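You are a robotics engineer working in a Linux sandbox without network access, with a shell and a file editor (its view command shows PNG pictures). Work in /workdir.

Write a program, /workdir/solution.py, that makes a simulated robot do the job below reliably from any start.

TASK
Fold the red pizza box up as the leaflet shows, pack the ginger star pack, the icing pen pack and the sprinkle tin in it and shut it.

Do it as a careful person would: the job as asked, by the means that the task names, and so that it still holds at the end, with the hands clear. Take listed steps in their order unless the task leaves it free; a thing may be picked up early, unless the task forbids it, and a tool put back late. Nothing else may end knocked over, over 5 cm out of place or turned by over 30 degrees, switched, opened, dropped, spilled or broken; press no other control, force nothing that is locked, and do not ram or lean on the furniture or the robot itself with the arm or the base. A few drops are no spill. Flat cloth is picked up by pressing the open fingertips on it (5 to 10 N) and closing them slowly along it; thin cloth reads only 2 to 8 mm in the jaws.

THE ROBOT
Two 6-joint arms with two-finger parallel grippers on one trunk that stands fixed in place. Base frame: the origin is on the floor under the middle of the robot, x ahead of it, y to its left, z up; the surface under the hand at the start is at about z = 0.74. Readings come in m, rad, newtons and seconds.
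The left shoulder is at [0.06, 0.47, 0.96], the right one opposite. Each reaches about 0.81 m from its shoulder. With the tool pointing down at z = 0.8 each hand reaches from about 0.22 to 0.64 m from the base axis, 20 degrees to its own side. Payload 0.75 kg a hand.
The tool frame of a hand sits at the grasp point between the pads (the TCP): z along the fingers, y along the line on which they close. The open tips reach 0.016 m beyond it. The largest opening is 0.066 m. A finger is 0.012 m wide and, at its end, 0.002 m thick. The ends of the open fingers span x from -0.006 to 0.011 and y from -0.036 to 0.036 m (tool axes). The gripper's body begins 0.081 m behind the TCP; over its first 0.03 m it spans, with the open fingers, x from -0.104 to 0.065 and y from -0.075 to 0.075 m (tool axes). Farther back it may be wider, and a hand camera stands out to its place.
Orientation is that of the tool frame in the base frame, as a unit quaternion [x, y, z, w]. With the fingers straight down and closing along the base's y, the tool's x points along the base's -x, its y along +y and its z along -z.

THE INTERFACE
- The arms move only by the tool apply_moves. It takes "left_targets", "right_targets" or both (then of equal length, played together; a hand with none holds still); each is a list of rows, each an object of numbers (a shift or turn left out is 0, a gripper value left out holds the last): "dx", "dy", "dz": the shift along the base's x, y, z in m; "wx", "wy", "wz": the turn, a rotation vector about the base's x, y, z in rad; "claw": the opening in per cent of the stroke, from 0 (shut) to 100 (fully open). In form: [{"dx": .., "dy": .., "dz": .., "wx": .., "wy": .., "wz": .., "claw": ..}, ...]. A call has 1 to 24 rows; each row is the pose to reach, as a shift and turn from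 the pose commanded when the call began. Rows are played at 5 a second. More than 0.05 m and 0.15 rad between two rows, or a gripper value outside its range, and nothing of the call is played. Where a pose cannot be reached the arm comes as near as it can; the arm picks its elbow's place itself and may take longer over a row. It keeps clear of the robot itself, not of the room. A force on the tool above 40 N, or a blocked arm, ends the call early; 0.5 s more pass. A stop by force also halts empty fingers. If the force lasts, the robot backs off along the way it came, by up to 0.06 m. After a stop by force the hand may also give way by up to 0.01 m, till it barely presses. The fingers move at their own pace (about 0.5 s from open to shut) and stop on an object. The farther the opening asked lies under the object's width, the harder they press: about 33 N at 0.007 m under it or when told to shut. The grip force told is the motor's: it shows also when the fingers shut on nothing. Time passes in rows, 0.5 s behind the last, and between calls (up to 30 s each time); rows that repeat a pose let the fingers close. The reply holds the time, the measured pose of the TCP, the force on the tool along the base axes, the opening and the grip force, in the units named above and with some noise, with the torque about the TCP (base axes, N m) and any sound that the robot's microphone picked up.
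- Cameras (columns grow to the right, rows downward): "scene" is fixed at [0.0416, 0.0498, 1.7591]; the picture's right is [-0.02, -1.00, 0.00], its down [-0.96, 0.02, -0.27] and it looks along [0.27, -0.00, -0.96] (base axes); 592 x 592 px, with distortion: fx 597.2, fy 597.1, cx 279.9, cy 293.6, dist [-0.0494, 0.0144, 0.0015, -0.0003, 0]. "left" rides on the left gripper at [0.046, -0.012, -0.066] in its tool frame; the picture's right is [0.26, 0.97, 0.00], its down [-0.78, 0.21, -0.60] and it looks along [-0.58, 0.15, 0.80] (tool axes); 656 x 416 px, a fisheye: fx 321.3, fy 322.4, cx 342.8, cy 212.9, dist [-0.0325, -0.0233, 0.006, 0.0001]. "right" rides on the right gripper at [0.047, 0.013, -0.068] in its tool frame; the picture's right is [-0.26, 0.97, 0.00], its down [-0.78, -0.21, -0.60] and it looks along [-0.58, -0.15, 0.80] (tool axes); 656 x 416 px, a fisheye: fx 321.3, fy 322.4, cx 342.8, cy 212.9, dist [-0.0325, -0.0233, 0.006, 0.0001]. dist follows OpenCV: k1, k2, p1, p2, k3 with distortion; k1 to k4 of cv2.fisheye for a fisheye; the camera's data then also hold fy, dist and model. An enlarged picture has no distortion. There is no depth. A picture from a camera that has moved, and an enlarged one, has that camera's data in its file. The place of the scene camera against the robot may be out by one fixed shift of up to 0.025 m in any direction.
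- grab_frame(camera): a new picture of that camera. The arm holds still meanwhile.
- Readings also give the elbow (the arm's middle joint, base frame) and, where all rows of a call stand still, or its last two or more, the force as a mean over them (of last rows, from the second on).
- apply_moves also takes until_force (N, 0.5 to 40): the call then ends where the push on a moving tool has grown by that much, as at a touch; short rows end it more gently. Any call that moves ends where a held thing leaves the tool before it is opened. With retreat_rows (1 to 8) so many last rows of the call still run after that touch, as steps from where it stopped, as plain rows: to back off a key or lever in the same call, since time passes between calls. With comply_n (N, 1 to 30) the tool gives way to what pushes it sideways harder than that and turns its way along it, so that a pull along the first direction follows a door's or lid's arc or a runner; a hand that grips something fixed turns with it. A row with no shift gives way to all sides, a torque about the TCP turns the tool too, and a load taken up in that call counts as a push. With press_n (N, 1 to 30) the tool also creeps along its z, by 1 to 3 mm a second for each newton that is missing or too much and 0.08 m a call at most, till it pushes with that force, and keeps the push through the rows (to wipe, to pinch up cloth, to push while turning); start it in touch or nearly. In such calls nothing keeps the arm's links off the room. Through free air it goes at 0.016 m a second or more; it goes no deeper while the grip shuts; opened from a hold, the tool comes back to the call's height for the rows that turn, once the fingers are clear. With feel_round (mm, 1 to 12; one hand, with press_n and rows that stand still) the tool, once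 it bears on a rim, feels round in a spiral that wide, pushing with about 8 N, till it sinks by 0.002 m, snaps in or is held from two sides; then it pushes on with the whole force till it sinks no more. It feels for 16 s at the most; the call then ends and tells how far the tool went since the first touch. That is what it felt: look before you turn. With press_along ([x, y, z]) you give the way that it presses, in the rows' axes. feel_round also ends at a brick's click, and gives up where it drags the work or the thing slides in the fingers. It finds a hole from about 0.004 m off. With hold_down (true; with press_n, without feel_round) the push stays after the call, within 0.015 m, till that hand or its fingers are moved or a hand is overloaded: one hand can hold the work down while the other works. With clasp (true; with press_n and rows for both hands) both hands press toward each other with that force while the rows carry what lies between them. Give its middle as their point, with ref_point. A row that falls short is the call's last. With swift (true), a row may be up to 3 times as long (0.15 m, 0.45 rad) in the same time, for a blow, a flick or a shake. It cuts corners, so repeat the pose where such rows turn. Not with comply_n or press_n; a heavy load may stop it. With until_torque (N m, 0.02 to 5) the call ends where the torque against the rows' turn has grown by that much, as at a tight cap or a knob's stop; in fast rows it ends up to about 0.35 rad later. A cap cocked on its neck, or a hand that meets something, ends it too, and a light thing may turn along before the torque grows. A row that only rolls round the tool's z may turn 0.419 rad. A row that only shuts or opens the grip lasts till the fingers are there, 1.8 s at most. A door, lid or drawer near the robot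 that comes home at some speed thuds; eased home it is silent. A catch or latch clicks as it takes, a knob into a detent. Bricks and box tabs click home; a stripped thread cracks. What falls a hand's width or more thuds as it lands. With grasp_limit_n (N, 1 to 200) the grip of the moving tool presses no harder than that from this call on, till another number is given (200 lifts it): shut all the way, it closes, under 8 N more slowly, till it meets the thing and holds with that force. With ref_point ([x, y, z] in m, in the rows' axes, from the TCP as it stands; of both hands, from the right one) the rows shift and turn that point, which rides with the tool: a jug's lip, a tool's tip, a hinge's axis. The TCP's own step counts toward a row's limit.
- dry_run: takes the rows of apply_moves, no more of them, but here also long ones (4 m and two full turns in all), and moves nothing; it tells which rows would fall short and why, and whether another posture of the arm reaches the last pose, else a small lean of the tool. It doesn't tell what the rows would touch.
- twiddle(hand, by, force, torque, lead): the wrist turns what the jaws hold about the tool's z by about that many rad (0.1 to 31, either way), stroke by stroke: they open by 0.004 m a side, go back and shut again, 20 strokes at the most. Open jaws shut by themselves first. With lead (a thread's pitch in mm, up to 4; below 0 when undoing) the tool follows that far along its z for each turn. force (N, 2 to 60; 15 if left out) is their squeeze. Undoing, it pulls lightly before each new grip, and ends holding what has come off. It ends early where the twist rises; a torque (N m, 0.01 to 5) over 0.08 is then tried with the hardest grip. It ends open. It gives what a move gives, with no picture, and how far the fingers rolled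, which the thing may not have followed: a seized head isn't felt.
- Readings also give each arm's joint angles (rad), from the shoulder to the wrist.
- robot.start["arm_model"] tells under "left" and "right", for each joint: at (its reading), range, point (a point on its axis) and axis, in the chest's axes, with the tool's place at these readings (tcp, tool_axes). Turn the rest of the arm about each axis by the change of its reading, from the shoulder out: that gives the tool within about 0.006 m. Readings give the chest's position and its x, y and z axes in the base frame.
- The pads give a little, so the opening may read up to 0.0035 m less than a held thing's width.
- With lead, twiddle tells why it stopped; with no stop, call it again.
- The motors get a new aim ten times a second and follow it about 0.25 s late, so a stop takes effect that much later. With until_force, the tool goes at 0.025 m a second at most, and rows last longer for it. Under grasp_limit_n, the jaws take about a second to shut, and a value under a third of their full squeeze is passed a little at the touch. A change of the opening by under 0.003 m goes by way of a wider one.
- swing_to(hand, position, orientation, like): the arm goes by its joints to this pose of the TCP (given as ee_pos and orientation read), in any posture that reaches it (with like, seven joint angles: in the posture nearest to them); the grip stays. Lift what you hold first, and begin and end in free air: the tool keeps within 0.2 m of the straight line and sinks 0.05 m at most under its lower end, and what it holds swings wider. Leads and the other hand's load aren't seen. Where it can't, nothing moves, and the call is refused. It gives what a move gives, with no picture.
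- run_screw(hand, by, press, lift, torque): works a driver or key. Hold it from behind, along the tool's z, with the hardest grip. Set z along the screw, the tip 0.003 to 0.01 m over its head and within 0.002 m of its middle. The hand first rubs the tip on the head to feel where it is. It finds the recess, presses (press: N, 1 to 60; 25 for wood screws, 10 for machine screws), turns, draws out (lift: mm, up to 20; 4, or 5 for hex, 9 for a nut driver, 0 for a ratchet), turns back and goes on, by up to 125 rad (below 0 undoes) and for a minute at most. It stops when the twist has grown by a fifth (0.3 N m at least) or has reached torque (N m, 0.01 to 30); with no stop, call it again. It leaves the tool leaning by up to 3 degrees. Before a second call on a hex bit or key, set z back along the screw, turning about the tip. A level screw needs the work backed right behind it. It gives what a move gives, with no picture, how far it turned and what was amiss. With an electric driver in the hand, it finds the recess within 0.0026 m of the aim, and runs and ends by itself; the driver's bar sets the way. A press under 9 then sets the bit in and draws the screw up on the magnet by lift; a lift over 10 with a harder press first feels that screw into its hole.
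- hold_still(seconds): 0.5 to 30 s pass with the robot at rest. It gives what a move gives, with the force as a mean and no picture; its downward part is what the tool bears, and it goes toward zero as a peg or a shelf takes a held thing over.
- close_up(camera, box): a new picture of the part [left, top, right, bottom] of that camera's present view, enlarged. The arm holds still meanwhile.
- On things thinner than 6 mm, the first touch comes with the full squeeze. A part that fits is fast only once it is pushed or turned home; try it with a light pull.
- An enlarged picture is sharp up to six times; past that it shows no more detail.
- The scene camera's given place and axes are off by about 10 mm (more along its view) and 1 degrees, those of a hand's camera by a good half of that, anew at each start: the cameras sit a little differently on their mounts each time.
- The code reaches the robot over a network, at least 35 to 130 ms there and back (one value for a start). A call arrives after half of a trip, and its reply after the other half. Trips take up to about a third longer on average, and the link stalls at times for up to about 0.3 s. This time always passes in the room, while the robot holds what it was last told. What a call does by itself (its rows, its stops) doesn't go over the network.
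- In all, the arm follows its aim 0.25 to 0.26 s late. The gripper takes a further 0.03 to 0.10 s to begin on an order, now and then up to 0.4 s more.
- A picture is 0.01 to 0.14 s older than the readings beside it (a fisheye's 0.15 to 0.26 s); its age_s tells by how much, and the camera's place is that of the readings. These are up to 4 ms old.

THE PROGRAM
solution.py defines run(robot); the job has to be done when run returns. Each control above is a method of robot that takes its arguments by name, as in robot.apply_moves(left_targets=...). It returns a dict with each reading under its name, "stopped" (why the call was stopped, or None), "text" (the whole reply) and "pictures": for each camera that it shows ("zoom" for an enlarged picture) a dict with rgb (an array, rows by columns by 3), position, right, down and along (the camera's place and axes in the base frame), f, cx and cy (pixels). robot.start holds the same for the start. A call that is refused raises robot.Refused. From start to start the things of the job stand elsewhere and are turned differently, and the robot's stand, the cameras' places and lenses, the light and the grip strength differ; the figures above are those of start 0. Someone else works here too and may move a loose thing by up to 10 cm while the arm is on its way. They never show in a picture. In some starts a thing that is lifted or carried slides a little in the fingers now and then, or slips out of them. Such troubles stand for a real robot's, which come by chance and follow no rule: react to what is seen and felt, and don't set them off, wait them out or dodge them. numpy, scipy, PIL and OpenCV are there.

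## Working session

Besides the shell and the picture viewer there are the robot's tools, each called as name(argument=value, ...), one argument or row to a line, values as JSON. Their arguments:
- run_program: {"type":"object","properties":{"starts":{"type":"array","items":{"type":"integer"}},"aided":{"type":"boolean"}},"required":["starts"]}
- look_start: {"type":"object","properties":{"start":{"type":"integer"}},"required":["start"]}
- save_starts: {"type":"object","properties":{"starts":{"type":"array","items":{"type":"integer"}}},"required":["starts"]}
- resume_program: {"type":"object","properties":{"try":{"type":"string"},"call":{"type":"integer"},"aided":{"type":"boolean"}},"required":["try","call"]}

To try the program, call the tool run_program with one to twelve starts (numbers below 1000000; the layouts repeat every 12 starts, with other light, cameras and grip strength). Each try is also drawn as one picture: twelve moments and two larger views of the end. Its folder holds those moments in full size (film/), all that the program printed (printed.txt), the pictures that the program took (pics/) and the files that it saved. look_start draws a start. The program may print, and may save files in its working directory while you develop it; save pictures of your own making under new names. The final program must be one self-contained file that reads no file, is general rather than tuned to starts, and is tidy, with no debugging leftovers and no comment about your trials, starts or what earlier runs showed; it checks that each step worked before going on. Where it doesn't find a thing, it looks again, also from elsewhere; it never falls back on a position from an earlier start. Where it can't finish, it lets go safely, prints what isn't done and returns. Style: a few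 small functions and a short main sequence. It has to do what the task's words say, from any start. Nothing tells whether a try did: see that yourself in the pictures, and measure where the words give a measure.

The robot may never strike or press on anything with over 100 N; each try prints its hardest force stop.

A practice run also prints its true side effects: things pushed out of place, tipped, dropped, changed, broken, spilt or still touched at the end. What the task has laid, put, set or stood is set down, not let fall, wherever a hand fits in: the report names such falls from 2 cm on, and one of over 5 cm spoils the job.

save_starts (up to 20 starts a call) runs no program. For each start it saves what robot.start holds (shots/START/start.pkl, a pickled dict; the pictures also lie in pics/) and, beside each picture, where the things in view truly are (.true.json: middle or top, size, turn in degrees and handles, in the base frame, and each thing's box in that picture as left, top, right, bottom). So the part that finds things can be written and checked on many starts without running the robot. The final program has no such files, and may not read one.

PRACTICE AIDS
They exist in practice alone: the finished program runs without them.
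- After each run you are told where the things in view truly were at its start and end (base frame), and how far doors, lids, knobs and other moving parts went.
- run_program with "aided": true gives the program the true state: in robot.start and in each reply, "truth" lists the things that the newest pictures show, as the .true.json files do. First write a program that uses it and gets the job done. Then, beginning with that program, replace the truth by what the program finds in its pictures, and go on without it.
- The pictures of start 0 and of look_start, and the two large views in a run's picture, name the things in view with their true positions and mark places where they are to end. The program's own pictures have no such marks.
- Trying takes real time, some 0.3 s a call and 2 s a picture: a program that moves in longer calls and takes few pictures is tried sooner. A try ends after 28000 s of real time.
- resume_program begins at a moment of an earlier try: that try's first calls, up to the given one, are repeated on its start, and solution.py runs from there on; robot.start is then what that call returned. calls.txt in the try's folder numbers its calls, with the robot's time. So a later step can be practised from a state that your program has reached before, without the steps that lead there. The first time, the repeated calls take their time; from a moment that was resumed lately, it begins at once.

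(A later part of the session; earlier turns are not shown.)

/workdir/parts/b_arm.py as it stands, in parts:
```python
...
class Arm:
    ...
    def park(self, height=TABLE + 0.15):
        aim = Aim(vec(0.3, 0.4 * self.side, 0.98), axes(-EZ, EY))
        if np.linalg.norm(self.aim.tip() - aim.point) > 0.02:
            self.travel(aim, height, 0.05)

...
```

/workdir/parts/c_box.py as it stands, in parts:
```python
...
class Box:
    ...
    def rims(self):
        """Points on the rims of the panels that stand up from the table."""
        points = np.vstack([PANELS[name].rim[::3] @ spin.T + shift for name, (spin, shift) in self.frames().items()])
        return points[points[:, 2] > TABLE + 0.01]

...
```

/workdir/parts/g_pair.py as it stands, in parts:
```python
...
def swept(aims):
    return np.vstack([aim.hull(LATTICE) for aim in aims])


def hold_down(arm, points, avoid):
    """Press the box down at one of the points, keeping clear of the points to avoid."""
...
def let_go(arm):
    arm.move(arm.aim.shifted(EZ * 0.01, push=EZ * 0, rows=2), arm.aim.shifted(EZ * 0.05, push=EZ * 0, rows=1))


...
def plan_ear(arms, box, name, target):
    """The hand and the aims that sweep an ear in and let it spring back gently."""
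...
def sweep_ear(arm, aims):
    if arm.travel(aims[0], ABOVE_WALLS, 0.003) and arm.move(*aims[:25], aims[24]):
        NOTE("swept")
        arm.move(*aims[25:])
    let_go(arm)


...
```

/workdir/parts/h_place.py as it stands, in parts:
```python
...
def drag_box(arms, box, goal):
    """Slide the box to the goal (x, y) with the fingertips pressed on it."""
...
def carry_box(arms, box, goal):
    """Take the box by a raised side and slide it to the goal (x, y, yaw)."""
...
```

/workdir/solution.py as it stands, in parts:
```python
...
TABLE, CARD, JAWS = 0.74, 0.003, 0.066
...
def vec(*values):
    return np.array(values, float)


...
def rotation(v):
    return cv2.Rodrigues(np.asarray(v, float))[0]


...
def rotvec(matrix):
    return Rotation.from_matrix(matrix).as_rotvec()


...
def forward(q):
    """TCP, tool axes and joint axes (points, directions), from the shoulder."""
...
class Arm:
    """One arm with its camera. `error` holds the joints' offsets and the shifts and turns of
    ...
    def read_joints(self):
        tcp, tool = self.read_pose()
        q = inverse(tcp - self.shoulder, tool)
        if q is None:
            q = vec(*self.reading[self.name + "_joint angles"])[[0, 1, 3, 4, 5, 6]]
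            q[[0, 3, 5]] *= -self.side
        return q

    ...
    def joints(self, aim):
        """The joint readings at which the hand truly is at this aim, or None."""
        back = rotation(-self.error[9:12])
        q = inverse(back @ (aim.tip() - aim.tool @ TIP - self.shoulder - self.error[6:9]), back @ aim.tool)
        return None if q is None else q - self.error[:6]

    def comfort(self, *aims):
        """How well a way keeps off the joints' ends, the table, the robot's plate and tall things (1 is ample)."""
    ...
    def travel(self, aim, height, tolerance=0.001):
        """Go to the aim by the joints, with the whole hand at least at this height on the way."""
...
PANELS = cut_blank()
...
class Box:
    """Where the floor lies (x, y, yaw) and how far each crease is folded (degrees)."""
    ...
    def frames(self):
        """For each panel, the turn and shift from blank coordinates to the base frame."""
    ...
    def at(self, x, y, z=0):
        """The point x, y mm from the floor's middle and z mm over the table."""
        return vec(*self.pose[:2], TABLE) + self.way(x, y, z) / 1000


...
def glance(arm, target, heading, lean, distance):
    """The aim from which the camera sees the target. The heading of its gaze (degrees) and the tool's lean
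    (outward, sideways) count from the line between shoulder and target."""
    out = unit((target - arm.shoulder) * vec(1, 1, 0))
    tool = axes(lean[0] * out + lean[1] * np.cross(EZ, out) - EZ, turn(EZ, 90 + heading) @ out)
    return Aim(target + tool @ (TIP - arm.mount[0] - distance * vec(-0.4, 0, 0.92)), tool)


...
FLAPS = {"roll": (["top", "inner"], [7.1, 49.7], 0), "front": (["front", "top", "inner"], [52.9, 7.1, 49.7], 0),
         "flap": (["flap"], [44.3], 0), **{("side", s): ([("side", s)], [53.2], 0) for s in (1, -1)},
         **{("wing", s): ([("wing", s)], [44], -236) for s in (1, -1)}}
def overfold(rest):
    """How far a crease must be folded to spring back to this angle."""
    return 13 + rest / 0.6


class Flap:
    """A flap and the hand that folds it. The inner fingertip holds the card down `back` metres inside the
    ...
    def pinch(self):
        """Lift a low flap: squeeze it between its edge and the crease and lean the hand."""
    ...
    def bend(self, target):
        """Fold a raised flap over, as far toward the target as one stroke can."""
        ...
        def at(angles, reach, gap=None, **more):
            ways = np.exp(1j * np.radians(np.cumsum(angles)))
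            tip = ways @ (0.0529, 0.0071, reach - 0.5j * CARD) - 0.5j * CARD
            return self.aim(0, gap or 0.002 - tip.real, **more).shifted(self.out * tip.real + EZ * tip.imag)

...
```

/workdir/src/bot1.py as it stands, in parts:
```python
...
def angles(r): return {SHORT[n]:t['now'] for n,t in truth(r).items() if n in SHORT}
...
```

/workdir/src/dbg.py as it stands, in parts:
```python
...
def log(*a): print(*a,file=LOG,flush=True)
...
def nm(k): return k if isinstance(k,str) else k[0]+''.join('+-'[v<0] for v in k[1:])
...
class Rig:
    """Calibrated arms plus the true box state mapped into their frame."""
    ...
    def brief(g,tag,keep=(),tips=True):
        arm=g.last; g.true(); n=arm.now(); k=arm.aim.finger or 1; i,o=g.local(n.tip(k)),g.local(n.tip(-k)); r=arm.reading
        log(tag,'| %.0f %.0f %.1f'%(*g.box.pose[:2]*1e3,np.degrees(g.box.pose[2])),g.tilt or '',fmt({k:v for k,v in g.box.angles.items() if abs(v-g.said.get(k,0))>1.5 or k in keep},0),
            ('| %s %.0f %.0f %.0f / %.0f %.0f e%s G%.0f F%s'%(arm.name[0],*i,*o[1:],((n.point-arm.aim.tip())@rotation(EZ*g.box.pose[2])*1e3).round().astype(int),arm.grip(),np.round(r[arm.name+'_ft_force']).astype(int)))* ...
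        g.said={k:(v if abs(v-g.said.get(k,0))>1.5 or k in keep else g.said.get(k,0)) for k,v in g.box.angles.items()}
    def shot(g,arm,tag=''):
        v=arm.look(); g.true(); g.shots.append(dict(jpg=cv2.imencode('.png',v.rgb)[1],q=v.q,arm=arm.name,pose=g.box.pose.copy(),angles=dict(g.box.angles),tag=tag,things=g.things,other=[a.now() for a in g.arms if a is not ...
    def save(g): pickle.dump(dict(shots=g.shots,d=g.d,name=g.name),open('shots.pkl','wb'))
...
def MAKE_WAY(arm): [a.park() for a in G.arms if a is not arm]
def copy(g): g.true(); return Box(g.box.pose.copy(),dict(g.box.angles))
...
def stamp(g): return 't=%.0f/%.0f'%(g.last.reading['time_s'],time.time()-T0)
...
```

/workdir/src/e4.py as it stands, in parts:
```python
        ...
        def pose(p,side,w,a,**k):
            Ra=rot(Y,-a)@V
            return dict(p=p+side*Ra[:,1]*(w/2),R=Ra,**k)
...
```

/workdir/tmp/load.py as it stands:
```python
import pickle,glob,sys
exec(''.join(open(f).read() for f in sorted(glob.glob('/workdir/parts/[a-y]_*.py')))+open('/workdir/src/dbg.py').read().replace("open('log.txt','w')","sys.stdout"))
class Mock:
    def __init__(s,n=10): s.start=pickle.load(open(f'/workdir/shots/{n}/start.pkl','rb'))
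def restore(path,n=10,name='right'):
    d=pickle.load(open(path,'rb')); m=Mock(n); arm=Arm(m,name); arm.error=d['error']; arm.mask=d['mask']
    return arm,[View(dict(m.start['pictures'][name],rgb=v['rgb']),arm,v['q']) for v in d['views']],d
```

```bash
cd /workdir && python3 tmp/plan.py "[(.41,y,a) for y in(-.15,-.2,-.25) for a in(-22,0,22,37)]" | cut -d'|' -f1,2,7; cat >> src/dbg.py <<'E'
def inspect(g,arm,target,tag,distance=.23):
    now=arm.read_joints(); opts=[glance(arm,target,h,(l,0),distance) for h in range(0,360,30) for l in(0,.35)]
    opts=[a for a in opts if arm.comfort(a)>.5]
    if not opts: return log('no view',tag)
    arm.travel(min(opts,key=lambda a:np.abs(arm.joints(a)-now).sum()),TABLE+.085,.02); g.shot(arm,tag)
def middle(box,name):
    name='inner' if name=='roll' else name; spin,shift=box.frames()[name]; return shift+spin@PANELS[name].corners.mean(0)
def tfold(g,name,rest,tries=9):
    for k in range(tries):
        f=Flap(g.arms,copy(g),name)
        if f.angle>rest: break
        MAKE_WAY(f.arm)
        if f.angle<30: f.pinch()
        else: f.bend(overfold(rest+6))
        g.brief(' => %s %s %s%+d c=%.1f'%(nm(name),stamp(g),f.arm.name[0],f.finger,f.comfort),keep=FLAPS[name][0],tips=False)
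        inspect(g,f.arm,middle(g.box,name),nm(name))
        station(g)
def station(g,tol=.02):
    box=copy(g); up=max(box.angles.get(('side',s),0) for s in(1,-1))>60; d=box.pose-g.goal
    if np.linalg.norm(d[:2])>tol or up and abs(d[2])>.12:
        carry_box(g.arms,box,g.goal) if up else drag_box(g.arms,box,g.goal[:2]); g.brief('carried' if up else 'dragged',tips=False)
def ears(g,e,target):
    plans=[plan_ear(g.arms,copy(g),('ear',s,e),target) for s in(1,-1)]
    for s in(1,-1):
        arm,aims=plan_ear([g.right if e<0 else g.left],copy(g),('ear',s,e),target); holder=g.left if e<0 else g.right
        if s==1:
            arm.park(); hold_down(holder,[g.box.at(0,y,3) for y in((125,) if e<0 else(-200,))],np.vstack([g.box.rims(),swept(aims[::6])])); g.brief('held')
        sweep_ear(arm,aims); g.brief('ear '+stamp(g),tips=False); inspect(g,arm,middle(g.box,('ear',s,e)),'ear')
    let_go(holder); g.brief('let go',tips=False)
import traceback
def attempt(f,*a):
    try: f(*a)
    except Exception: log(traceback.format_exc()[-500:])
E
cat > src/y5.py <<'E'
def run(robot):
    g=Rig(robot); g.goal=vec(.41,-.21,0); station(g); station(g)
    for s in (-1,1): tfold(g,('side',s),80,8)
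    tfold(g,'roll',17,4)
    g.goal=vec(.39,-.04,0); station(g); g.right.park(); inspect(g,g.left,g.box.at(0,60),'carried')
    attempt(ears,g,-1,163); attempt(ears,g,1,155); station(g,.015)
    attempt(fold_front,g.arms,copy(g)); g.brief('front '+stamp(g),keep=PANELS); g.right.park(); inspect(g,g.left,g.box.at(0,70,30),'front'); g.save()
    for n,r in((('wing',1),78),(('wing',-1),78),('flap',74)): attempt(tfold,g,n,r,7)
    station(g,.01); attempt(shut_lid,g.arms,copy(g)); g.brief('end '+stamp(g),keep=PANELS); g.right.park(); inspect(g,g.left,g.box.at(0,50,50),'end'); g.save()
E
./mk.sh src/y5.py; cat > tmp/dry.py <<'E'
# offline smoke test: python3 tmp/dry.py  (ideal arm; fake box folds by script)
import pickle,numpy as np,os,sys
os.chdir('/workdir/tmp')
src=open('/workdir/solution.py').read(); exec(src)
class Fake:
    def __init__(s,n):
        s.start=pickle.load(open(f'/workdir/shots/{n}/start.pkl','rb')); s.r=dict(s.start,stopped=None,text='',truth=[]); s.start['truth']=[]; s.n=0
    def apply_moves(s,left_targets=None,right_targets=None,**k):
        s.n+=1
        for nm_,rows in(('left',left_targets),('right',right_targets)):
            if not rows: continue
            assert len(rows)<=24; prev=np.zeros(6)
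            for r in rows:
                v=np.array([r[k] for k in('dx','dy','dz','wx','wy','wz')]); assert np.linalg.norm((v-prev)[:3])<.05,(v,prev); assert np.linalg.norm(rotvec(rotation(v[3:])@rotation(prev[3:]).T))<.15; prev=v
            a=G.left if nm_=='left' else G.right; tcp,tool=forward(a.q)[:2]
            s.r=dict(s.r); s.r[nm_+'_ee_pos']=tcp+a.shoulder; s.r[nm_+'_orientation']=Rotation.from_matrix(tool).as_quat(); s.r[nm_+'_grip_width']=r['claw']*.00066; s.r['time_s']+=len(rows)*.2+.5
        return s.r
    def grab_frame(s,camera): return dict(pictures=s.start['pictures'],truth=[])
    def hold_still(s,seconds): return s.r
def fake_init(s,robot):
    global G; G=s; s.robot=robot; s.name='x'; s.arms=s.right,s.left=Arm(robot,'right'),Arm(robot,'left'); s.last=s.right; s.shots=[]; s.d={}; s.tilt=0; s.box=Box(vec(.42,0,.05)); s.things={}
Rig.__init__=fake_init; Rig.true=lambda s,r=None:s.box
def after(name,fx,cls=None):
    f=getattr(cls,name) if cls else globals()[name]
    def w(*a,**k): r=f(*a,**k); fx(*a); return r
    setattr(cls,name,w) if cls else globals().__setitem__(name,w)
def bump(f,*a): n=FLAPS[f.name][0][0]; G.box.angles[n]=min(G.box.angles.get(n,0)+(20 if not a else 45),84)
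after('pinch',bump,Flap); after('bend',bump,Flap)
after('drag_box',lambda a,b,g:G.box.pose.__setitem__(slice(0,2),g)); after('carry_box',lambda a,b,g:G.box.pose.__setitem__(slice(0,3),g))
after('ears',lambda g,e,t:G.box.angles.update({('ear',s,e):85 for s in(1,-1)})); after('fold_front',lambda *a:G.box.angles.update(front=90,top=90,inner=90))
LOOK=lambda arm,box:box.angles.update(back=14)
rb=Fake(9); run(rb); print(rb.n,'calls',rb.r['time_s'])
E
time python3 tmp/dry.py && grep -v "^  front\|^  lid\|^  tuck" tmp/log.txt | cut -c1-200 | sed 's/.*=>//'
```

```text
began 23:32:42
0.41 -0.15 -22 side+ r+1 1.2 | side- r-1 1.2 | roll X 
0.41 -0.15 0 side+ r+1 0.9 | side- r+1 1.2 | roll r-1 -0.3 
0.41 -0.15 22 side+ r+1 0.2 | side- r+1 1.0 | roll r-1 0.4 
0.41 -0.15 37 side+ r+1 -0.1 | side- r+1 0.8 | roll r-1 0.4 
0.41 -0.2 -22 side+ r+1 1.2 | side- r-1 1.2 | roll r-1 -0.1 
0.41 -0.2 0 side+ r+1 0.9 | side- r+1 1.2 | roll r-1 0.4 
0.41 -0.2 22 side+ r+1 0.3 | side- r+1 1.0 | roll r-1 0.4 
0.41 -0.2 37 side+ X | side- r+1 1.0 | roll r-1 0.4 
0.41 -0.25 -22 side+ r+1 1.2 | side- r-1 1.2 | roll r-1 0.4 
0.41 -0.25 0 side+ r+1 0.8 | side- r+1 1.1 | roll r-1 0.4 
0.41 -0.25 22 side+ r+1 0.2 | side- r+1 1.0 | roll r-1 0.4 
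0.41 -0.25 37 side+ X | side- r+1 0.9 | roll r-1 0.4 
343 calls 617.8999999999995
began 23:33:17
dragged | 410 -210 2.9   
 side- t=32/1 r+1 c=1.2 | 410 -210 2.9  side-=20 
 side- t=51/1 r+1 c=1.2 | 410 -210 2.9  side-=40 
 side- t=69/1 r+1 c=1.2 | 410 -210 2.9  side-=84 
 side+ t=97/1 r+1 c=0.8 | 410 -210 2.9  side+=20 
 side+ t=117/2 r+1 c=0.8 | 410 -210 2.9  side+=40 
 side+ t=134/2 r+1 c=0.8 | 410 -210 2.9  side+=84 
 roll t=159/2 r-1 c=0.7 | 410 -210 2.9  top=20 
carried | 390 -40 0.0   
  plan ear 1.2
  plan ear 1.2
  plan ear 1.2
  plan hold 1.2
held | 390 -40 0.0   | l -0 125 3 / 125 3 e[0 0 0] G0 F[ 0 -1  0]
  swept | 390 -40 0.0   | r 67 -51 37 / -51 37 e[0 0 0] G0 F[0 0 0]
ear t=214/4 | 390 -40 0.0   
  plan ear 1.2
  swept | 390 -40 0.0   | r -65 -52 37 / -52 37 e[0 0 0] G0 F[0 0 0]
ear t=231/5 | 390 -40 0.0   
let go | 390 -40 0.0   
  plan ear 1.1
  plan ear 1.2
  plan ear 1.1
  plan hold 1.2
held | 390 -40 0.0  ear+-=85 ear--=85 | r 0 -200 3 / -200 3 e[0 0 0] G0 F[0 0 0]
  swept | 390 -40 0.0   | l 66 53 37 / 53 37 e[0 0 0] G0 F[ 0 -1  0]
ear t=271/7 | 390 -40 0.0   
  plan ear 1.2
  swept | 390 -40 0.0   | l -60 55 37 / 55 37 e[0 0 0] G0 F[ 0 -1  0]
ear t=288/8 | 390 -40 0.0   
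let go | 390 -40 0.0   
  plan front 0.9
  plan hold 0.5
  opened | 390 -40 0.0   | l -0 96 21 / 71 21 e[0 0 0] G0 F[ 0 -1  0]
front t=339/8 | 390 -40 0.0  side-=84 side+=84 top=90 ear+-=85 ear--=85 ear++=85 ear-+=85 front=90 inner=90 | r 0 -20 55 / -20 55 e[0 0 0] G0 F[0 0 0]
 wing+ t=374/9 r+1 c=0.6 | 390 -40 0.0  wing+=20 
 wing+ t=395/9 r+1 c=0.6 | 390 -40 0.0  wing+=40 
 wing+ t=414/9 r+1 c=0.6 | 390 -40 0.0  wing+=84 
 wing- t=443/9 r+1 c=0.9 | 390 -40 0.0  wing-=20 
 wing- t=463/10 r+1 c=0.9 | 390 -40 0.0  wing-=40 
 wing- t=481/10 r+1 c=0.9 | 390 -40 0.0  wing-=84 
 flap t=505/10 r+1 c=1.2 | 390 -40 0.0  flap=20 
 flap t=525/10 r+1 c=1.2 | 390 -40 0.0  flap=40 
 flap t=543/10 r+1 c=1.2 | 390 -40 0.0  flap=84 
  plan push 1.2
  plan hold 1.2
  plan lift 1.2
  lifted | 390 -40 0.0   | r 0 -227 171 / -227 171 e[0 0 0] G0 F[0 0 0]
  released | 390 -40 0.0   | r 0 -274 136 / -304 141 e[0 0 0] G0 F[0 0 0]
  plan tuck 1.0
end t=611/11 | 390 -40 0.0  side-=84 side+=84 top=90 ear+-=85 ear--=85 ear++=85 ear-+=85 front=90 inner=90 wing+=84 wing-=84 flap=84 | r -0 -61 138 / -108 91 e[0 0 0] G0 F[0 0 0]
real	0m12.244s
user	0m12.039s
sys	0m0.275s
```

run_program(
  starts=[9,10,5],
  aided=true,
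)

```text
start 9: the program ran to its end; ended at 1336 s after 751 calls; force stops 0; side effects: none; picture: runs/041_start9/film.png
truly, at the start (base frame, m): red pizza box middle [0.419, 0.004, 0.741], turned -177.0 degrees; ginger star pack middle [0.592, 0.305, 0.753], turned -8.0 degrees; red pizza box inside top [0.419, 0.002, 0.743], turned -177.0 degrees; icing pen pack middle [0.437, 0.298, 0.75], turned -64.0 degrees; sprinkle tin middle [0.333, 0.263, 0.753], turned -107.0 degrees; red pizza box right back ear middle [0.317, -0.115, 0.741], turned to 0.0 degrees (shut 90.0, open 0.0); red pizza box right side middle [0.311, -0.002, 0.741], turned to -0.0 degrees (shut 90.0, open 0.0); red pizza box back wall middle [0.425, -0.109, 0.741], turned to -0.0 degrees (shut 90.0, open 0.0); red pizza box inner wall middle [0.409, 0.176, 0.741], turned to -0.0 degrees (shut 90.0, open 0.0); red pizza box right lid wing middle [0.334, -0.226, 0.741], turned to 0.0 degrees (shut 90.0, open 0.0); red pizza box right front ear middle [0.305, 0.11, 0.741], turned to -0.0 degrees (shut 90.0, open 0.0); red pizza box lid middle [0.431, -0.217, 0.741], turned to 0.0 degrees (shut 90.0, open 0.0); red pizza box wall top middle [0.411, 0.147, 0.741], turned to -0.0 degrees (shut 90.0, open 0.0); red pizza box front wall middle [0.412, 0.117, 0.741], turned to -0.0 degrees (shut 90.0, open 0.0); red pizza box left back ear middle [0.533, -0.103, 0.741], turned to 0.0 degrees (shut 90.0, open 0.0); red pizza box left side middle [0.527, 0.01, 0.741], turned to -0.0 degrees (shut 90.0, open 0.0)
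truly, at the end (base frame, m): red pizza box middle [0.389, -0.035, 0.741], turned -180.0 degrees; ginger star pack middle [0.592, 0.305, 0.753], turned -8.0 degrees; red pizza box inside top [0.389, -0.037, 0.743], turned -180.0 degrees; icing pen pack middle [0.437, 0.298, 0.75], turned -64.0 degrees; sprinkle tin middle [0.333, 0.263, 0.753], turned -107.0 degrees; red pizza box inner wall middle [0.389, 0.079, 0.817], turned to 4.8 degrees (shut 90.0, open 0.0); red pizza box wall top middle [0.389, 0.082, 0.788], turned to 38.4 degrees (shut 90.0, open 0.0); red pizza box right front ear middle [0.332, 0.05, 0.772], turned to 85.4 degrees (shut 90.0, open 0.0); red pizza box front wall middle [0.389, 0.067, 0.763], turned to 54.0 degrees (shut 90.0, open 0.0); red pizza box left front ear middle [0.446, 0.052, 0.773], turned to 82.7 degrees (shut 90.0, open 0.0); red pizza box right side middle [0.303, -0.036, 0.768], turned to 81.1 degrees (shut 90.0, open 0.0); red pizza box left side middle [0.475, -0.035, 0.768], turned to 79.8 degrees (shut 90.0, open 0.0); red pizza box lid flap middle [0.39, -0.34, 0.763], turned to 83.7 degrees (shut 90.0, open 0.0); red pizza box right back ear middle [0.305, -0.148, 0.768], turned to 1.4 degrees (shut 90.0, open 0.0); red pizza box right lid wing middle [0.31, -0.26, 0.762], turned to 81.1 degrees (shut 90.0, open 0.0); red pizza box left back ear middle [0.447, -0.124, 0.773], turned to 79.3 degrees (shut 90.0, open 0.0)
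truly, parts that move: red pizza box right back ear turns from 90 (shut) to 0 (open) degrees: 0 at the start, -17.8 to 4.2 on the way, 1.4 at the end; red pizza box right side turns from 90 (shut) to 0 (open) degrees: -0 at the start, -0 to 144.6 on the way, 81.1 at the end; red pizza box back wall turns from 90 (shut) to 0 (open) degrees: -0 at the start, -0.5 to 1.7 on the way, -0 at the end; red pizza box inner wall turns from 90 (shut) to 0 (open) degrees: -0 at the start, -1.6 to 17.2 on the way, 4.8 at the end; red pizza box right lid wing turns from 90 (shut) to 0 (open) degrees: 0 at the start, 0 to 151.9 on the way, 81.1 at the end; red pizza box right front ear turns from 90 (shut) to 0 (open) degrees: -0 at the start, -17.6 to 145.4 on the way, 85.4 at the end; red pizza box lid turns from 90 (shut) to 0 (open) degrees: 0 at the start, -0.3 to 1 on the way, 0 at the end; red pizza box wall top turns from 90 (shut) to 0 (open) degrees: -0 at the start, -0.1 to 73.3 on the way, 38.4 at the end

start 10: the program ran to its end; ended at 1061 s after 607 calls; force stops 2, the hardest at 40 N; side effects: none; picture: runs/041_start10/film.png
truly, at the start (base frame, m): red pizza box middle [0.398, -0.049, 0.741], turned -174.0 degrees; ginger star pack middle [0.539, 0.25, 0.753], turned 175.0 degrees; red pizza box inside top [0.398, -0.05, 0.743], turned -174.0 degrees; icing pen pack middle [0.408, 0.267, 0.75], turned -91.0 degrees; sprinkle tin middle [0.32, 0.227, 0.753], turned 15.0 degrees; red pizza box right side middle [0.291, -0.06, 0.741], turned to -0.0 degrees (shut 90.0, open 0.0); red pizza box front wall middle [0.387, 0.064, 0.741], turned to -0.0 degrees (shut 90.0, open 0.0); red pizza box right front ear middle [0.279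, 0.052, 0.741], turned to -0.0 degrees (shut 90.0, open 0.0); red pizza box back wall middle [0.41, -0.161, 0.741], turned to -0.0 degrees (shut 90.0, open 0.0); red pizza box right back ear middle [0.302, -0.172, 0.741], turned to 0.0 degrees (shut 90.0, open 0.0); red pizza box wall top middle [0.384, 0.094, 0.741], turned to -0.0 degrees (shut 90.0, open 0.0); red pizza box left side middle [0.506, -0.038, 0.741], turned to -0.0 degrees (shut 90.0, open 0.0); red pizza box inner wall middle [0.381, 0.123, 0.741], turned to -0.0 degrees (shut 90.0, open 0.0); red pizza box left front ear middle [0.494, 0.074, 0.741], turned to -0.0 degrees (shut 90.0, open 0.0); red pizza box left back ear middle [0.517, -0.15, 0.741], turned to 0.0 degrees (shut 90.0, open 0.0); red pizza box lid middle [0.421, -0.269, 0.741], turned to 0.0 degrees (shut 90.0, open 0.0)
truly, at the end (base frame, m): red pizza box middle [0.396, -0.038, 0.741], turned -180.0 degrees; ginger star pack middle [0.539, 0.25, 0.753], turned 175.0 degrees; red pizza box inside top [0.396, -0.039, 0.743], turned -180.0 degrees; icing pen pack middle [0.408, 0.267, 0.75], turned -91.0 degrees; sprinkle tin middle [0.32, 0.227, 0.753], turned 15.0 degrees; red pizza box inner wall middle [0.395, 0.072, 0.81], turned to 10.4 degrees (shut 90.0, open 0.0); red pizza box wall top middle [0.395, 0.084, 0.783], turned to 58.6 degrees (shut 90.0, open 0.0); red pizza box right front ear middle [0.339, 0.05, 0.772], turned to 80.5 degrees (shut 90.0, open 0.0); red pizza box front wall middle [0.395, 0.067, 0.761], turned to 46.6 degrees (shut 90.0, open 0.0); red pizza box left front ear middle [0.455, 0.052, 0.774], turned to 77.5 degrees (shut 90.0, open 0.0); red pizza box right side middle [0.31, -0.038, 0.768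], turned to 81.7 degrees (shut 90.0, open 0.0); red pizza box left side middle [0.483, -0.037, 0.767], turned to 76.5 degrees (shut 90.0, open 0.0); red pizza box lid flap middle [0.396, -0.346, 0.763], turned to 75.3 degrees (shut 90.0, open 0.0); red pizza box right back ear middle [0.311, -0.15, 0.768], turned to 1.3 degrees (shut 90.0, open 0.0); red pizza box right lid wing middle [0.315, -0.262, 0.762], turned to 79.0 degrees (shut 90.0, open 0.0); red pizza box left back ear middle [0.456, -0.127, 0.774], turned to 78.2 degrees (shut 90.0, open 0.0)
truly, parts that move: red pizza box right side turns from 90 (shut) to 0 (open) degrees: -0 at the start, -0 to 147.1 on the way, 81.7 at the end; red pizza box front wall turns from 90 (shut) to 0 (open) degrees: -0 at the start, -0.5 to 91.9 on the way, 46.6 at the end; red pizza box right front ear turns from 90 (shut) to 0 (open) degrees: -0 at the start, -24.3 to 148.6 on the way, 80.5 at the end; red pizza box back wall turns from 90 (shut) to 0 (open) degrees: -0 at the start, -0.3 to 0.2 on the way, 0 at the end; red pizza box right back ear turns from 90 (shut) to 0 (open) degrees: 0 at the start, -24.5 to 4.6 on the way, 1.3 at the end; red pizza box wall top turns from 90 (shut) to 0 (open) degrees: -0 at the start, -0.2 to 101.5 on the way, 58.6 at the end; red pizza box left side turns from 90 (shut) to 0 (open) degrees: -0 at the start, -0 to 141.2 on the way, 76.5 at the end; red pizza box inner wall turns from 90 (shut) to 0 (open) degrees: -0 at the start, -1.5 to 24.9 on the way, 10.4 at the end

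start 5: the program ran to its end; ended at 1207 s after 700 calls; force stops 0; side effects: none; picture: runs/041_start5/film.png
truly, at the start (base frame, m): red pizza box middle [0.438, -0.076, 0.741], turned 159.0 degrees; ginger star pack middle [0.558, 0.371, 0.753], turned 36.0 degrees; red pizza box inside top [0.437, -0.078, 0.743], turned 159.0 degrees; icing pen pack middle [0.328, 0.369, 0.75], turned 20.0 degrees; sprinkle tin middle [0.514, 0.26, 0.753], turned -82.0 degrees; red pizza box right side middle [0.337, -0.038, 0.741], turned to -0.0 degrees (shut 90.0, open 0.0); red pizza box right back ear middle [0.297, -0.144, 0.741], turned to 0.0 degrees (shut 90.0, open 0.0); red pizza box right front ear middle [0.376, 0.067, 0.741], turned to -0.0 degrees (shut 90.0, open 0.0); red pizza box back wall middle [0.398, -0.182, 0.741], turned to -0.0 degrees (shut 90.0, open 0.0); red pizza box right lid wing middle [0.268, -0.252, 0.741], turned to 0.0 degrees (shut 90.0, open 0.0); red pizza box front wall middle [0.478, 0.03, 0.741], turned to -0.0 degrees (shut 90.0, open 0.0); red pizza box wall top middle [0.488, 0.058, 0.741], turned to -0.0 degrees (shut 90.0, open 0.0); red pizza box lid middle [0.36, -0.283, 0.741], turned to 0.0 degrees (shut 90.0, open 0.0); red pizza box inner wall middle [0.498, 0.085, 0.741], turned to -0.0 degrees (shut 90.0, open 0.0); red pizza box left side middle [0.539, -0.114, 0.741], turned to -0.0 degrees (shut 90.0, open 0.0); red pizza box left back ear middle [0.5, -0.22, 0.741], turned to 0.0 degrees (shut 90.0, open 0.0)
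truly, at the end (base frame, m): red pizza box middle [0.39, -0.031, 0.742], turned 180.0 degrees; ginger star pack middle [0.558, 0.371, 0.753], turned 36.0 degrees; red pizza box inside top [0.389, -0.033, 0.743], turned 180.0 degrees; icing pen pack middle [0.328, 0.369, 0.75], turned 20.0 degrees; sprinkle tin middle [0.514, 0.26, 0.753], turned -82.0 degrees; red pizza box inner wall middle [0.39, 0.085, 0.811], turned to 57.6 degrees (shut 90.0, open 0.0); red pizza box wall top middle [0.39, 0.093, 0.784], turned to 6.3 degrees (shut 90.0, open 0.0); red pizza box right front ear middle [0.332, 0.058, 0.773], turned to 78.5 degrees (shut 90.0, open 0.0); red pizza box front wall middle [0.39, 0.073, 0.761], turned to 48.0 degrees (shut 90.0, open 0.0); red pizza box left front ear middle [0.448, 0.057, 0.773], turned to 79.3 degrees (shut 90.0, open 0.0); red pizza box right side middle [0.303, -0.031, 0.768], turned to 80.2 degrees (shut 90.0, open 0.0); red pizza box left side middle [0.476, -0.032, 0.768], turned to 78.6 degrees (shut 90.0, open 0.0); red pizza box lid flap middle [0.389, -0.337, 0.763], turned to 82.6 degrees (shut 90.0, open 0.0); red pizza box right back ear middle [0.304, -0.144, 0.768], turned to 2.2 degrees (shut 90.0, open 0.0); red pizza box left back ear middle [0.448, -0.121, 0.773], turned to 77.9 degrees (shut 90.0, open 0.0); red pizza box right lid wing middle [0.311, -0.256, 0.762], turned to 88.7 degrees (shut 90.0, open 0.0)
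truly, parts that move: red pizza box right side turns from 90 (shut) to 0 (open) degrees: -0 at the start, -0 to 142.2 on the way, 80.2 at the end; red pizza box right back ear turns from 90 (shut) to 0 (open) degrees: 0 at the start, -11.2 to 6 on the way, 2.2 at the end; red pizza box right front ear turns from 90 (shut) to 0 (open) degrees: -0 at the start, -11.1 to 145.5 on the way, 78.5 at the end; red pizza box back wall turns from 90 (shut) to 0 (open) degrees: -0 at the start, -0.2 to 0.3 on the way, -0 at the end; red pizza box right lid wing turns from 90 (shut) to 0 (open) degrees: 0 at the start, 0 to 161.2 on the way, 88.7 at the end; red pizza box front wall turns from 90 (shut) to 0 (open) degrees: -0 at the start, -1.4 to 95.9 on the way, 48 at the end; red pizza box wall top turns from 90 (shut) to 0 (open) degrees: -0 at the start, -0.2 to 18.3 on the way, 6.3 at the end; red pizza box lid turns from 90 (shut) to 0 (open) degrees: 0 at the start, -0.1 to 0.2 on the way, 0 at the end
```

```bash
cd /workdir; for n in 9 10 5; do cp runs/041_start$n/rig.pkl tmp/rig2_$n.pkl; done; cut -c1-210 runs/041_start9/log.txt | sed 's/ closed:/ c/g; s/ leant:/ L/g'
```

```text
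began 23:34:18
cal 9 [0.4216 0.0015 0.0549] [0.419  0.004  0.0524] t=136
[ -2.  -1.   1.   6. -21. -19.  -1.  -2.  -0.   1.  -2.  -1.  -7.   1.   6.  -3.   6.   6.]
[  6.  10.  -2. -24. -10.   2.   0.  -2.   2.  -1.  -9.   2.   3.  -2.  -4.  -5.  -1.   6.]
dragged | 428 -200 0.7   
dragged | 410 -211 1.4   
 c0 b7 w59 G6, c0 b7 w59 G16, L18 b1 w49 G0, => side- t=187/187 r+1 c=1.2 | 415 -212 1.4  side-=18 
 c18 b8 w58 G4, L62 b7 w53 G1, => side- t=210/208 r+1 c=1.2 | 417 -213 1.1  side-=27 
 c27 b11 w56 G4,  STOP right stopped in row 24 (right hand): the held thing left the tool; the commanded pose is now the measured one []
 L78 b9 w46 G0, => side- t=232/226 r+1 c=1.2 | 448 -209 0.1  side-=38 
dragged | 406 -211 2.1   
 148:136 b20 w12 G8, => side- t=266/258 r+1 c=1.2 | 418 -208 2.1  side-=73 
 166:145 b33 w17 G8, => side- t=298/285 r-1 c=1.2 | 435 -208 0.9  ear--=-2 side-=81 ear-+=-2 
carried | 413 -210 0.9   
 c0 b6 w60 G5, c0 b6 w59 G13, L6 b5 w53 G0, => side+ t=349/324 r+1 c=0.9 | 414 -210 0.4  side+=6 
 c5 b1 w58 G0, c5 b0 w55 G4, L5 b-1 w52 G0, => side+ t=375/347 r+1 c=0.9 | 412 -210 0.6  side+=5 
 c5 b7 w61 G4, L8 b5 w53 G0, => side+ t=400/366 r+1 c=0.9 | 412 -210 0.4  side+=8 
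 c8 b6 w59 G0, c8 b3 w55 G3, c8 b2 w54 G8, L54 b1 w52 G0, => side+ t=427/389 r+1 c=0.9 | 411 -210 0.9  side+=24 
 c24 b7 w55 G0, c24 b6 w52 G4, c24 b5 w50 G8, L67 b-2 w45 G9,  STOP right stopped in row 2 (right hand): the held thing left the tool; the commanded pose is now the measured one []
 => side+ t=455/413 r+1 c=0.9 | 411 -209 0.4  side+=34 
  STOP right stopped in row 2 (right hand): the held thing left the tool; the commanded pose is now the measured one []
 147:121 b9 w10 G1, => side+ t=485/435 r+1 c=0.9 | 385 -209 -1.3 20 side+=94 
 167:145 b33 w18 G10, => side+ t=515/459 r+1 c=1.1 | 381 -210 -3.1  ear+-=-4 side+=79 ear++=-4 
carried | 407 -210 -0.6   
  STOP right stopped in row 2 (right hand): the held thing left the tool; the commanded pose is now the measured one []
 166:136 b32 w21 G2, => side+ t=558/494 r+1 c=0.9 | 371 -214 3.6  side+=82 
carried | 407 -208 0.4  side-=79 
 c0/0 b3 w61 G4, c0/-0 b2 w60 G8, L1/-1 b2 w55 G0, => roll t=602/528 r-1 c=0.6 | 408 -209 0.4  inner=-1 top=1 
 c1/-1 b2 w60 G1, c1/-0 b0 w58 G9, L1/-1 b-1 w54 G0, => roll t=626/555 r-1 c=0.6 | 408 -209 0.4  inner=-1 top=1 
 c1/-1 b4 w62 G6, c1/-1 b1 w59 G10, L2/-2 b-0 w54 G0, => roll t=651/581 r-1 c=0.6 | 408 -209 0.9  inner=-2 top=2 
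 c2/-2 b4 w62 G10, L4/-2 b3 w57 G0, => roll t=675/602 r-1 c=0.6 | 408 -209 0.9  inner=-2 top=4 
carried | 389 -40 0.1  side-=81 
  plan ear 1.2
  plan ear 1.2
  plan ear 1.2
  plan hold 1.2
held | 389 -40 0.1   | l -1 125 3 / 125 3 e[-1  0  0] G26 F[-2  3 12]
  swept | 389 -40 0.1  ear+-=150 side+=72 | r 72 -54 37 / -54 37 e[ 2 -2 -1] G26 F[-7 -6  2]
ear t=738/653 | 389 -40 0.1  ear+-=80 
  plan ear 1.2
  swept | 400 -40 3.9  ear--=0 side-=105 | r -80 -44 39 / -44 39 e[2 2 1] G26 F[-2 -3  2]
ear t=758/681 | 401 -41 4.1  ear--=2 side-=81 
let go | 401 -40 4.3   
  plan ear 1.0
  plan ear 1.2
  plan ear 1.0
  plan hold 1.2
held | 401 -40 4.3   | r -0 -201 2 / -201 2 e[ 0 -1 -1] G26 F[ 3  3 10]
  swept | 401 -40 4.3  side+=67 ear++=150 | l 72 52 41 / 52 41 e[-1 -1  1] G25 F[-8  7  2]
ear t=804/727 | 401 -40 4.3  ear++=78 
  plan ear 1.2
  swept | 418 -62 1.6 3 side-=100 back=2 inner=1 ear-+=52 top=9 front=-12 | l -55 106 40 / 106 40 e[28 32  2] G25 F[-9 29 11]
ear t=827/754 | 418 -59 1.4  back=0 ear-+=28 top=7 front=-0 
let go | 417 -56 1.4   
carried | 391 -39 0.1  side-=81 
  plan front 1.0
  plan hold 0.9
  front | 391 -39 0.1  side-=78 inner=4 top=11 front=8 | l 2 179 20 / 132 67 e[2 1 0] G0 F[ 0  1 -5]
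  front | 391 -39 0.1  side-=55 inner=8 ear-+=41 top=17 front=28 | l 1 159 59 / 112 106 e[ 1  4 -3] G0 F[ 0  3 -5]
  front | 391 -39 0.1  side-=50 ear-+=65 front=56 | l 2 123 86 / 77 133 e[3 2 0] G0 F[-6  6  1]
  front | 391 -39 0.1  side-=53 ear-+=88 front=84 ear++=87 | l 4 82 95 / 35 141 e[4 2 2] G0 F[-4  6  2]
  front | 391 -39 0.1  side-=57 ear-+=107 front=97 ear++=108 | l 4 61 90 / 15 136 e[4 0 5] G0 F[-4  6  3]
  front | 391 -39 0.1  side-=60 inner=12 ear-+=116 top=21 front=100 ear++=122 | l 4 51 84 / 5 132 e[ 4 -1  8] G0 F[-4  4  6]
  front | 391 -39 0.1  side-=63 top=24 ear++=118 | l 3 47 86 / 47 86 e[ 3 -4  9] G24 F[ 2 -1  7]
  front | 391 -39 0.1  side-=66 inner=14 ear-+=126 top=37 ear++=127 | l 4 42 74 / 42 74 e[ 4 -4 10] G24 F[-4  6  5]
  front | 391 -39 0.1  side-=69 ear-+=137 top=49 side+=69 ear++=137 | l 3 36 68 / 94 66 e[ 3 -9 15] G1 F[-3  4  8]
  front | 391 -39 0.1  side-=73 ear-+=140 top=52 side+=73 ear++=140 | l 3 39 64 / 79 62 e[  3 -10  22] G0 F[-7 10 20]
  front | 391 -39 0.1  inner=16 ear-+=142 ear++=142 | l 3 39 63 / 75 61 e[  3 -14  28] G0 F[-1 -1 22]
  front | 391 -39 0.1  side-=75 top=55 side+=74 | l 3 39 62 / 70 60 e[  3 -20  33] G1 F[ 1 -5 20]
  front | 391 -39 0.1  ear-+=143 top=58 ear++=144 | l 3 41 61 / 64 59 e[  3 -25  37] G4 F[  6 -12  18]
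  front | 391 -39 0.1  side-=77 top=62 front=98 side+=77 | l 3 45 60 / 62 59 e[  3 -27  38] G2 F[  5 -13  19]
  front | 391 -39 0.1  inner=12 top=66 | l 3 50 60 / 62 59 e[  3 -28  38] G2 F[  5 -11  19]
  front | 391 -39 0.1  side-=79 inner=10 ear-+=145 top=68 side+=79 ear++=145 | l 3 56 58 / 60 58 e[  3 -25  38] G2 F[ 2 -9 22]
  opened | 391 -39 0.1  side-=81 inner=8 ear-+=140 top=73 front=94 side+=81 ear++=140 | l 3 71 58 / 48 60 e[  3 -24  38] G0 F[ 2 -8 18]
front t=908/832 | 391 -39 0.1  ear--=2 side-=80 back=0 inner=10 wing-=0 ear-+=87 lid=-0 top=61 front=78 ear+-=80 side+=80 flap=0 wing+=0 ear++=87 | r -1 -46 56 / -46 56 e[-1 -1  1] G26 F[-1 -1 -3]
 c0 b8 w52 G7, c0 b5 w49 G10, L4 b4 w44 G0, => wing+ t=947/866 r+1 c=0.6 | 391 -56 0.1  inner=5 top=39 front=58 wing+=4 ear++=83 
 c5 b8 w51 G5, L5 b8 w44 G0, => wing+ t=969/888 r+1 c=0.6 | 391 -56 -0.9  wing+=5 
 c2 b4 w48 G1, c1 b0 w45 G1, c1 b-3 w42 G1, L4 b-4 w39 G0, => wing+ t=991/914 r+1 c=0.7 | 387 -56 -0.9  wing+=4 
 c4 b8 w52 G7, L11 b6 w44 G0, => wing+ t=1015/939 r+1 c=0.6 | 386 -56 -0.9  wing+=11 
 c11 b7 w49 G2, c11 b6 w48 G8,  STOP right stopped in row 24 (right hand): the held thing left the tool; the commanded pose is now the measured one []
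 L41 b0 w44 G0, => wing+ t=1040/963 r+1 c=0.6 | 385 -56 -1.6  wing+=22 
 c22 b8 w48 G4, c23 b7 w46 G8, L76 b5 w40 G0, => wing+ t=1071/992 r+1 c=0.6 | 383 -56 -1.9  ear-+=85 wing+=36 
 161:145 b22 w11 G0, => wing+ t=1094/1015 r+1 c=0.6 | 374 -55 -2.8  wing+=76 
carried | 392 -42 -0.1  front=56 
 c1 b7 w52 G7, c1 b5 w50 G15, L51 b5 w47 G4, => wing- t=1141/1060 r+1 c=1.0 | 395 -41 0.1  wing-=22 
 c22 b11 w49 G5, L77 b10 w41 G1, => wing- t=1160/1082 r+1 c=1.0 | 398 -41 0.9  wing-=37 
 161:152 b25 w11 G1, => wing- t=1184/1110 r+1 c=1.0 | 408 -39 1.9  wing-=81 
 c1 b8 w52 G4, c1 b7 w51 G12, L48 b2 w45 G6, => flap t=1215/1142 r+1 c=1.2 | 408 -31 2.1  flap=20 
carried | 390 -38 0.1   
 c21 b10 w50 G7, L75 b9 w41 G3, => flap t=1258/1178 r+1 c=1.2 | 389 -35 0.1  flap=36 
 161:142 b22 w13 G0, => flap t=1280/1200 r+1 c=1.2 | 390 -21 0.1  flap=73 
 166:152 b35 w17 G0, => flap t=1301/1218 r+1 c=1.2 | 390 -17 0.1  flap=84 
carried | 392 -38 0.1  front=54 
  plan push 1.2
  plan hold -0.1
Traceback (most recent call last):
  File "solution.py", line 1072, in attempt
    try: f(*a)
         ~^^^^
  File "solution.py", line 880, in shut_lid
    hold_down(holder, [box.at(0, 83, 56)], avoid)
    ~~~~~~~~~^^^^^^^^^^^^^^^^^^^^^^^^^^^^^^^^^^^^
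  File "solution.py", line 737, in hold_down
    raise Failed(f"the {arm.name} hand finds no place to hold the box")
<run_path>.Failed: the left hand finds no place to hold the box

end t=1331/1239 | 392 -38 0.1  ear--=1 side-=81 back=-0 inner=5 wing-=81 ear-+=85 lid=0 top=38 front=54 ear+-=79 side+=80 flap=84 wing+=76 ear++=83 | r -92 -329 243 / -395 243 e[1 0 3] G0 F[4 2 2]
```

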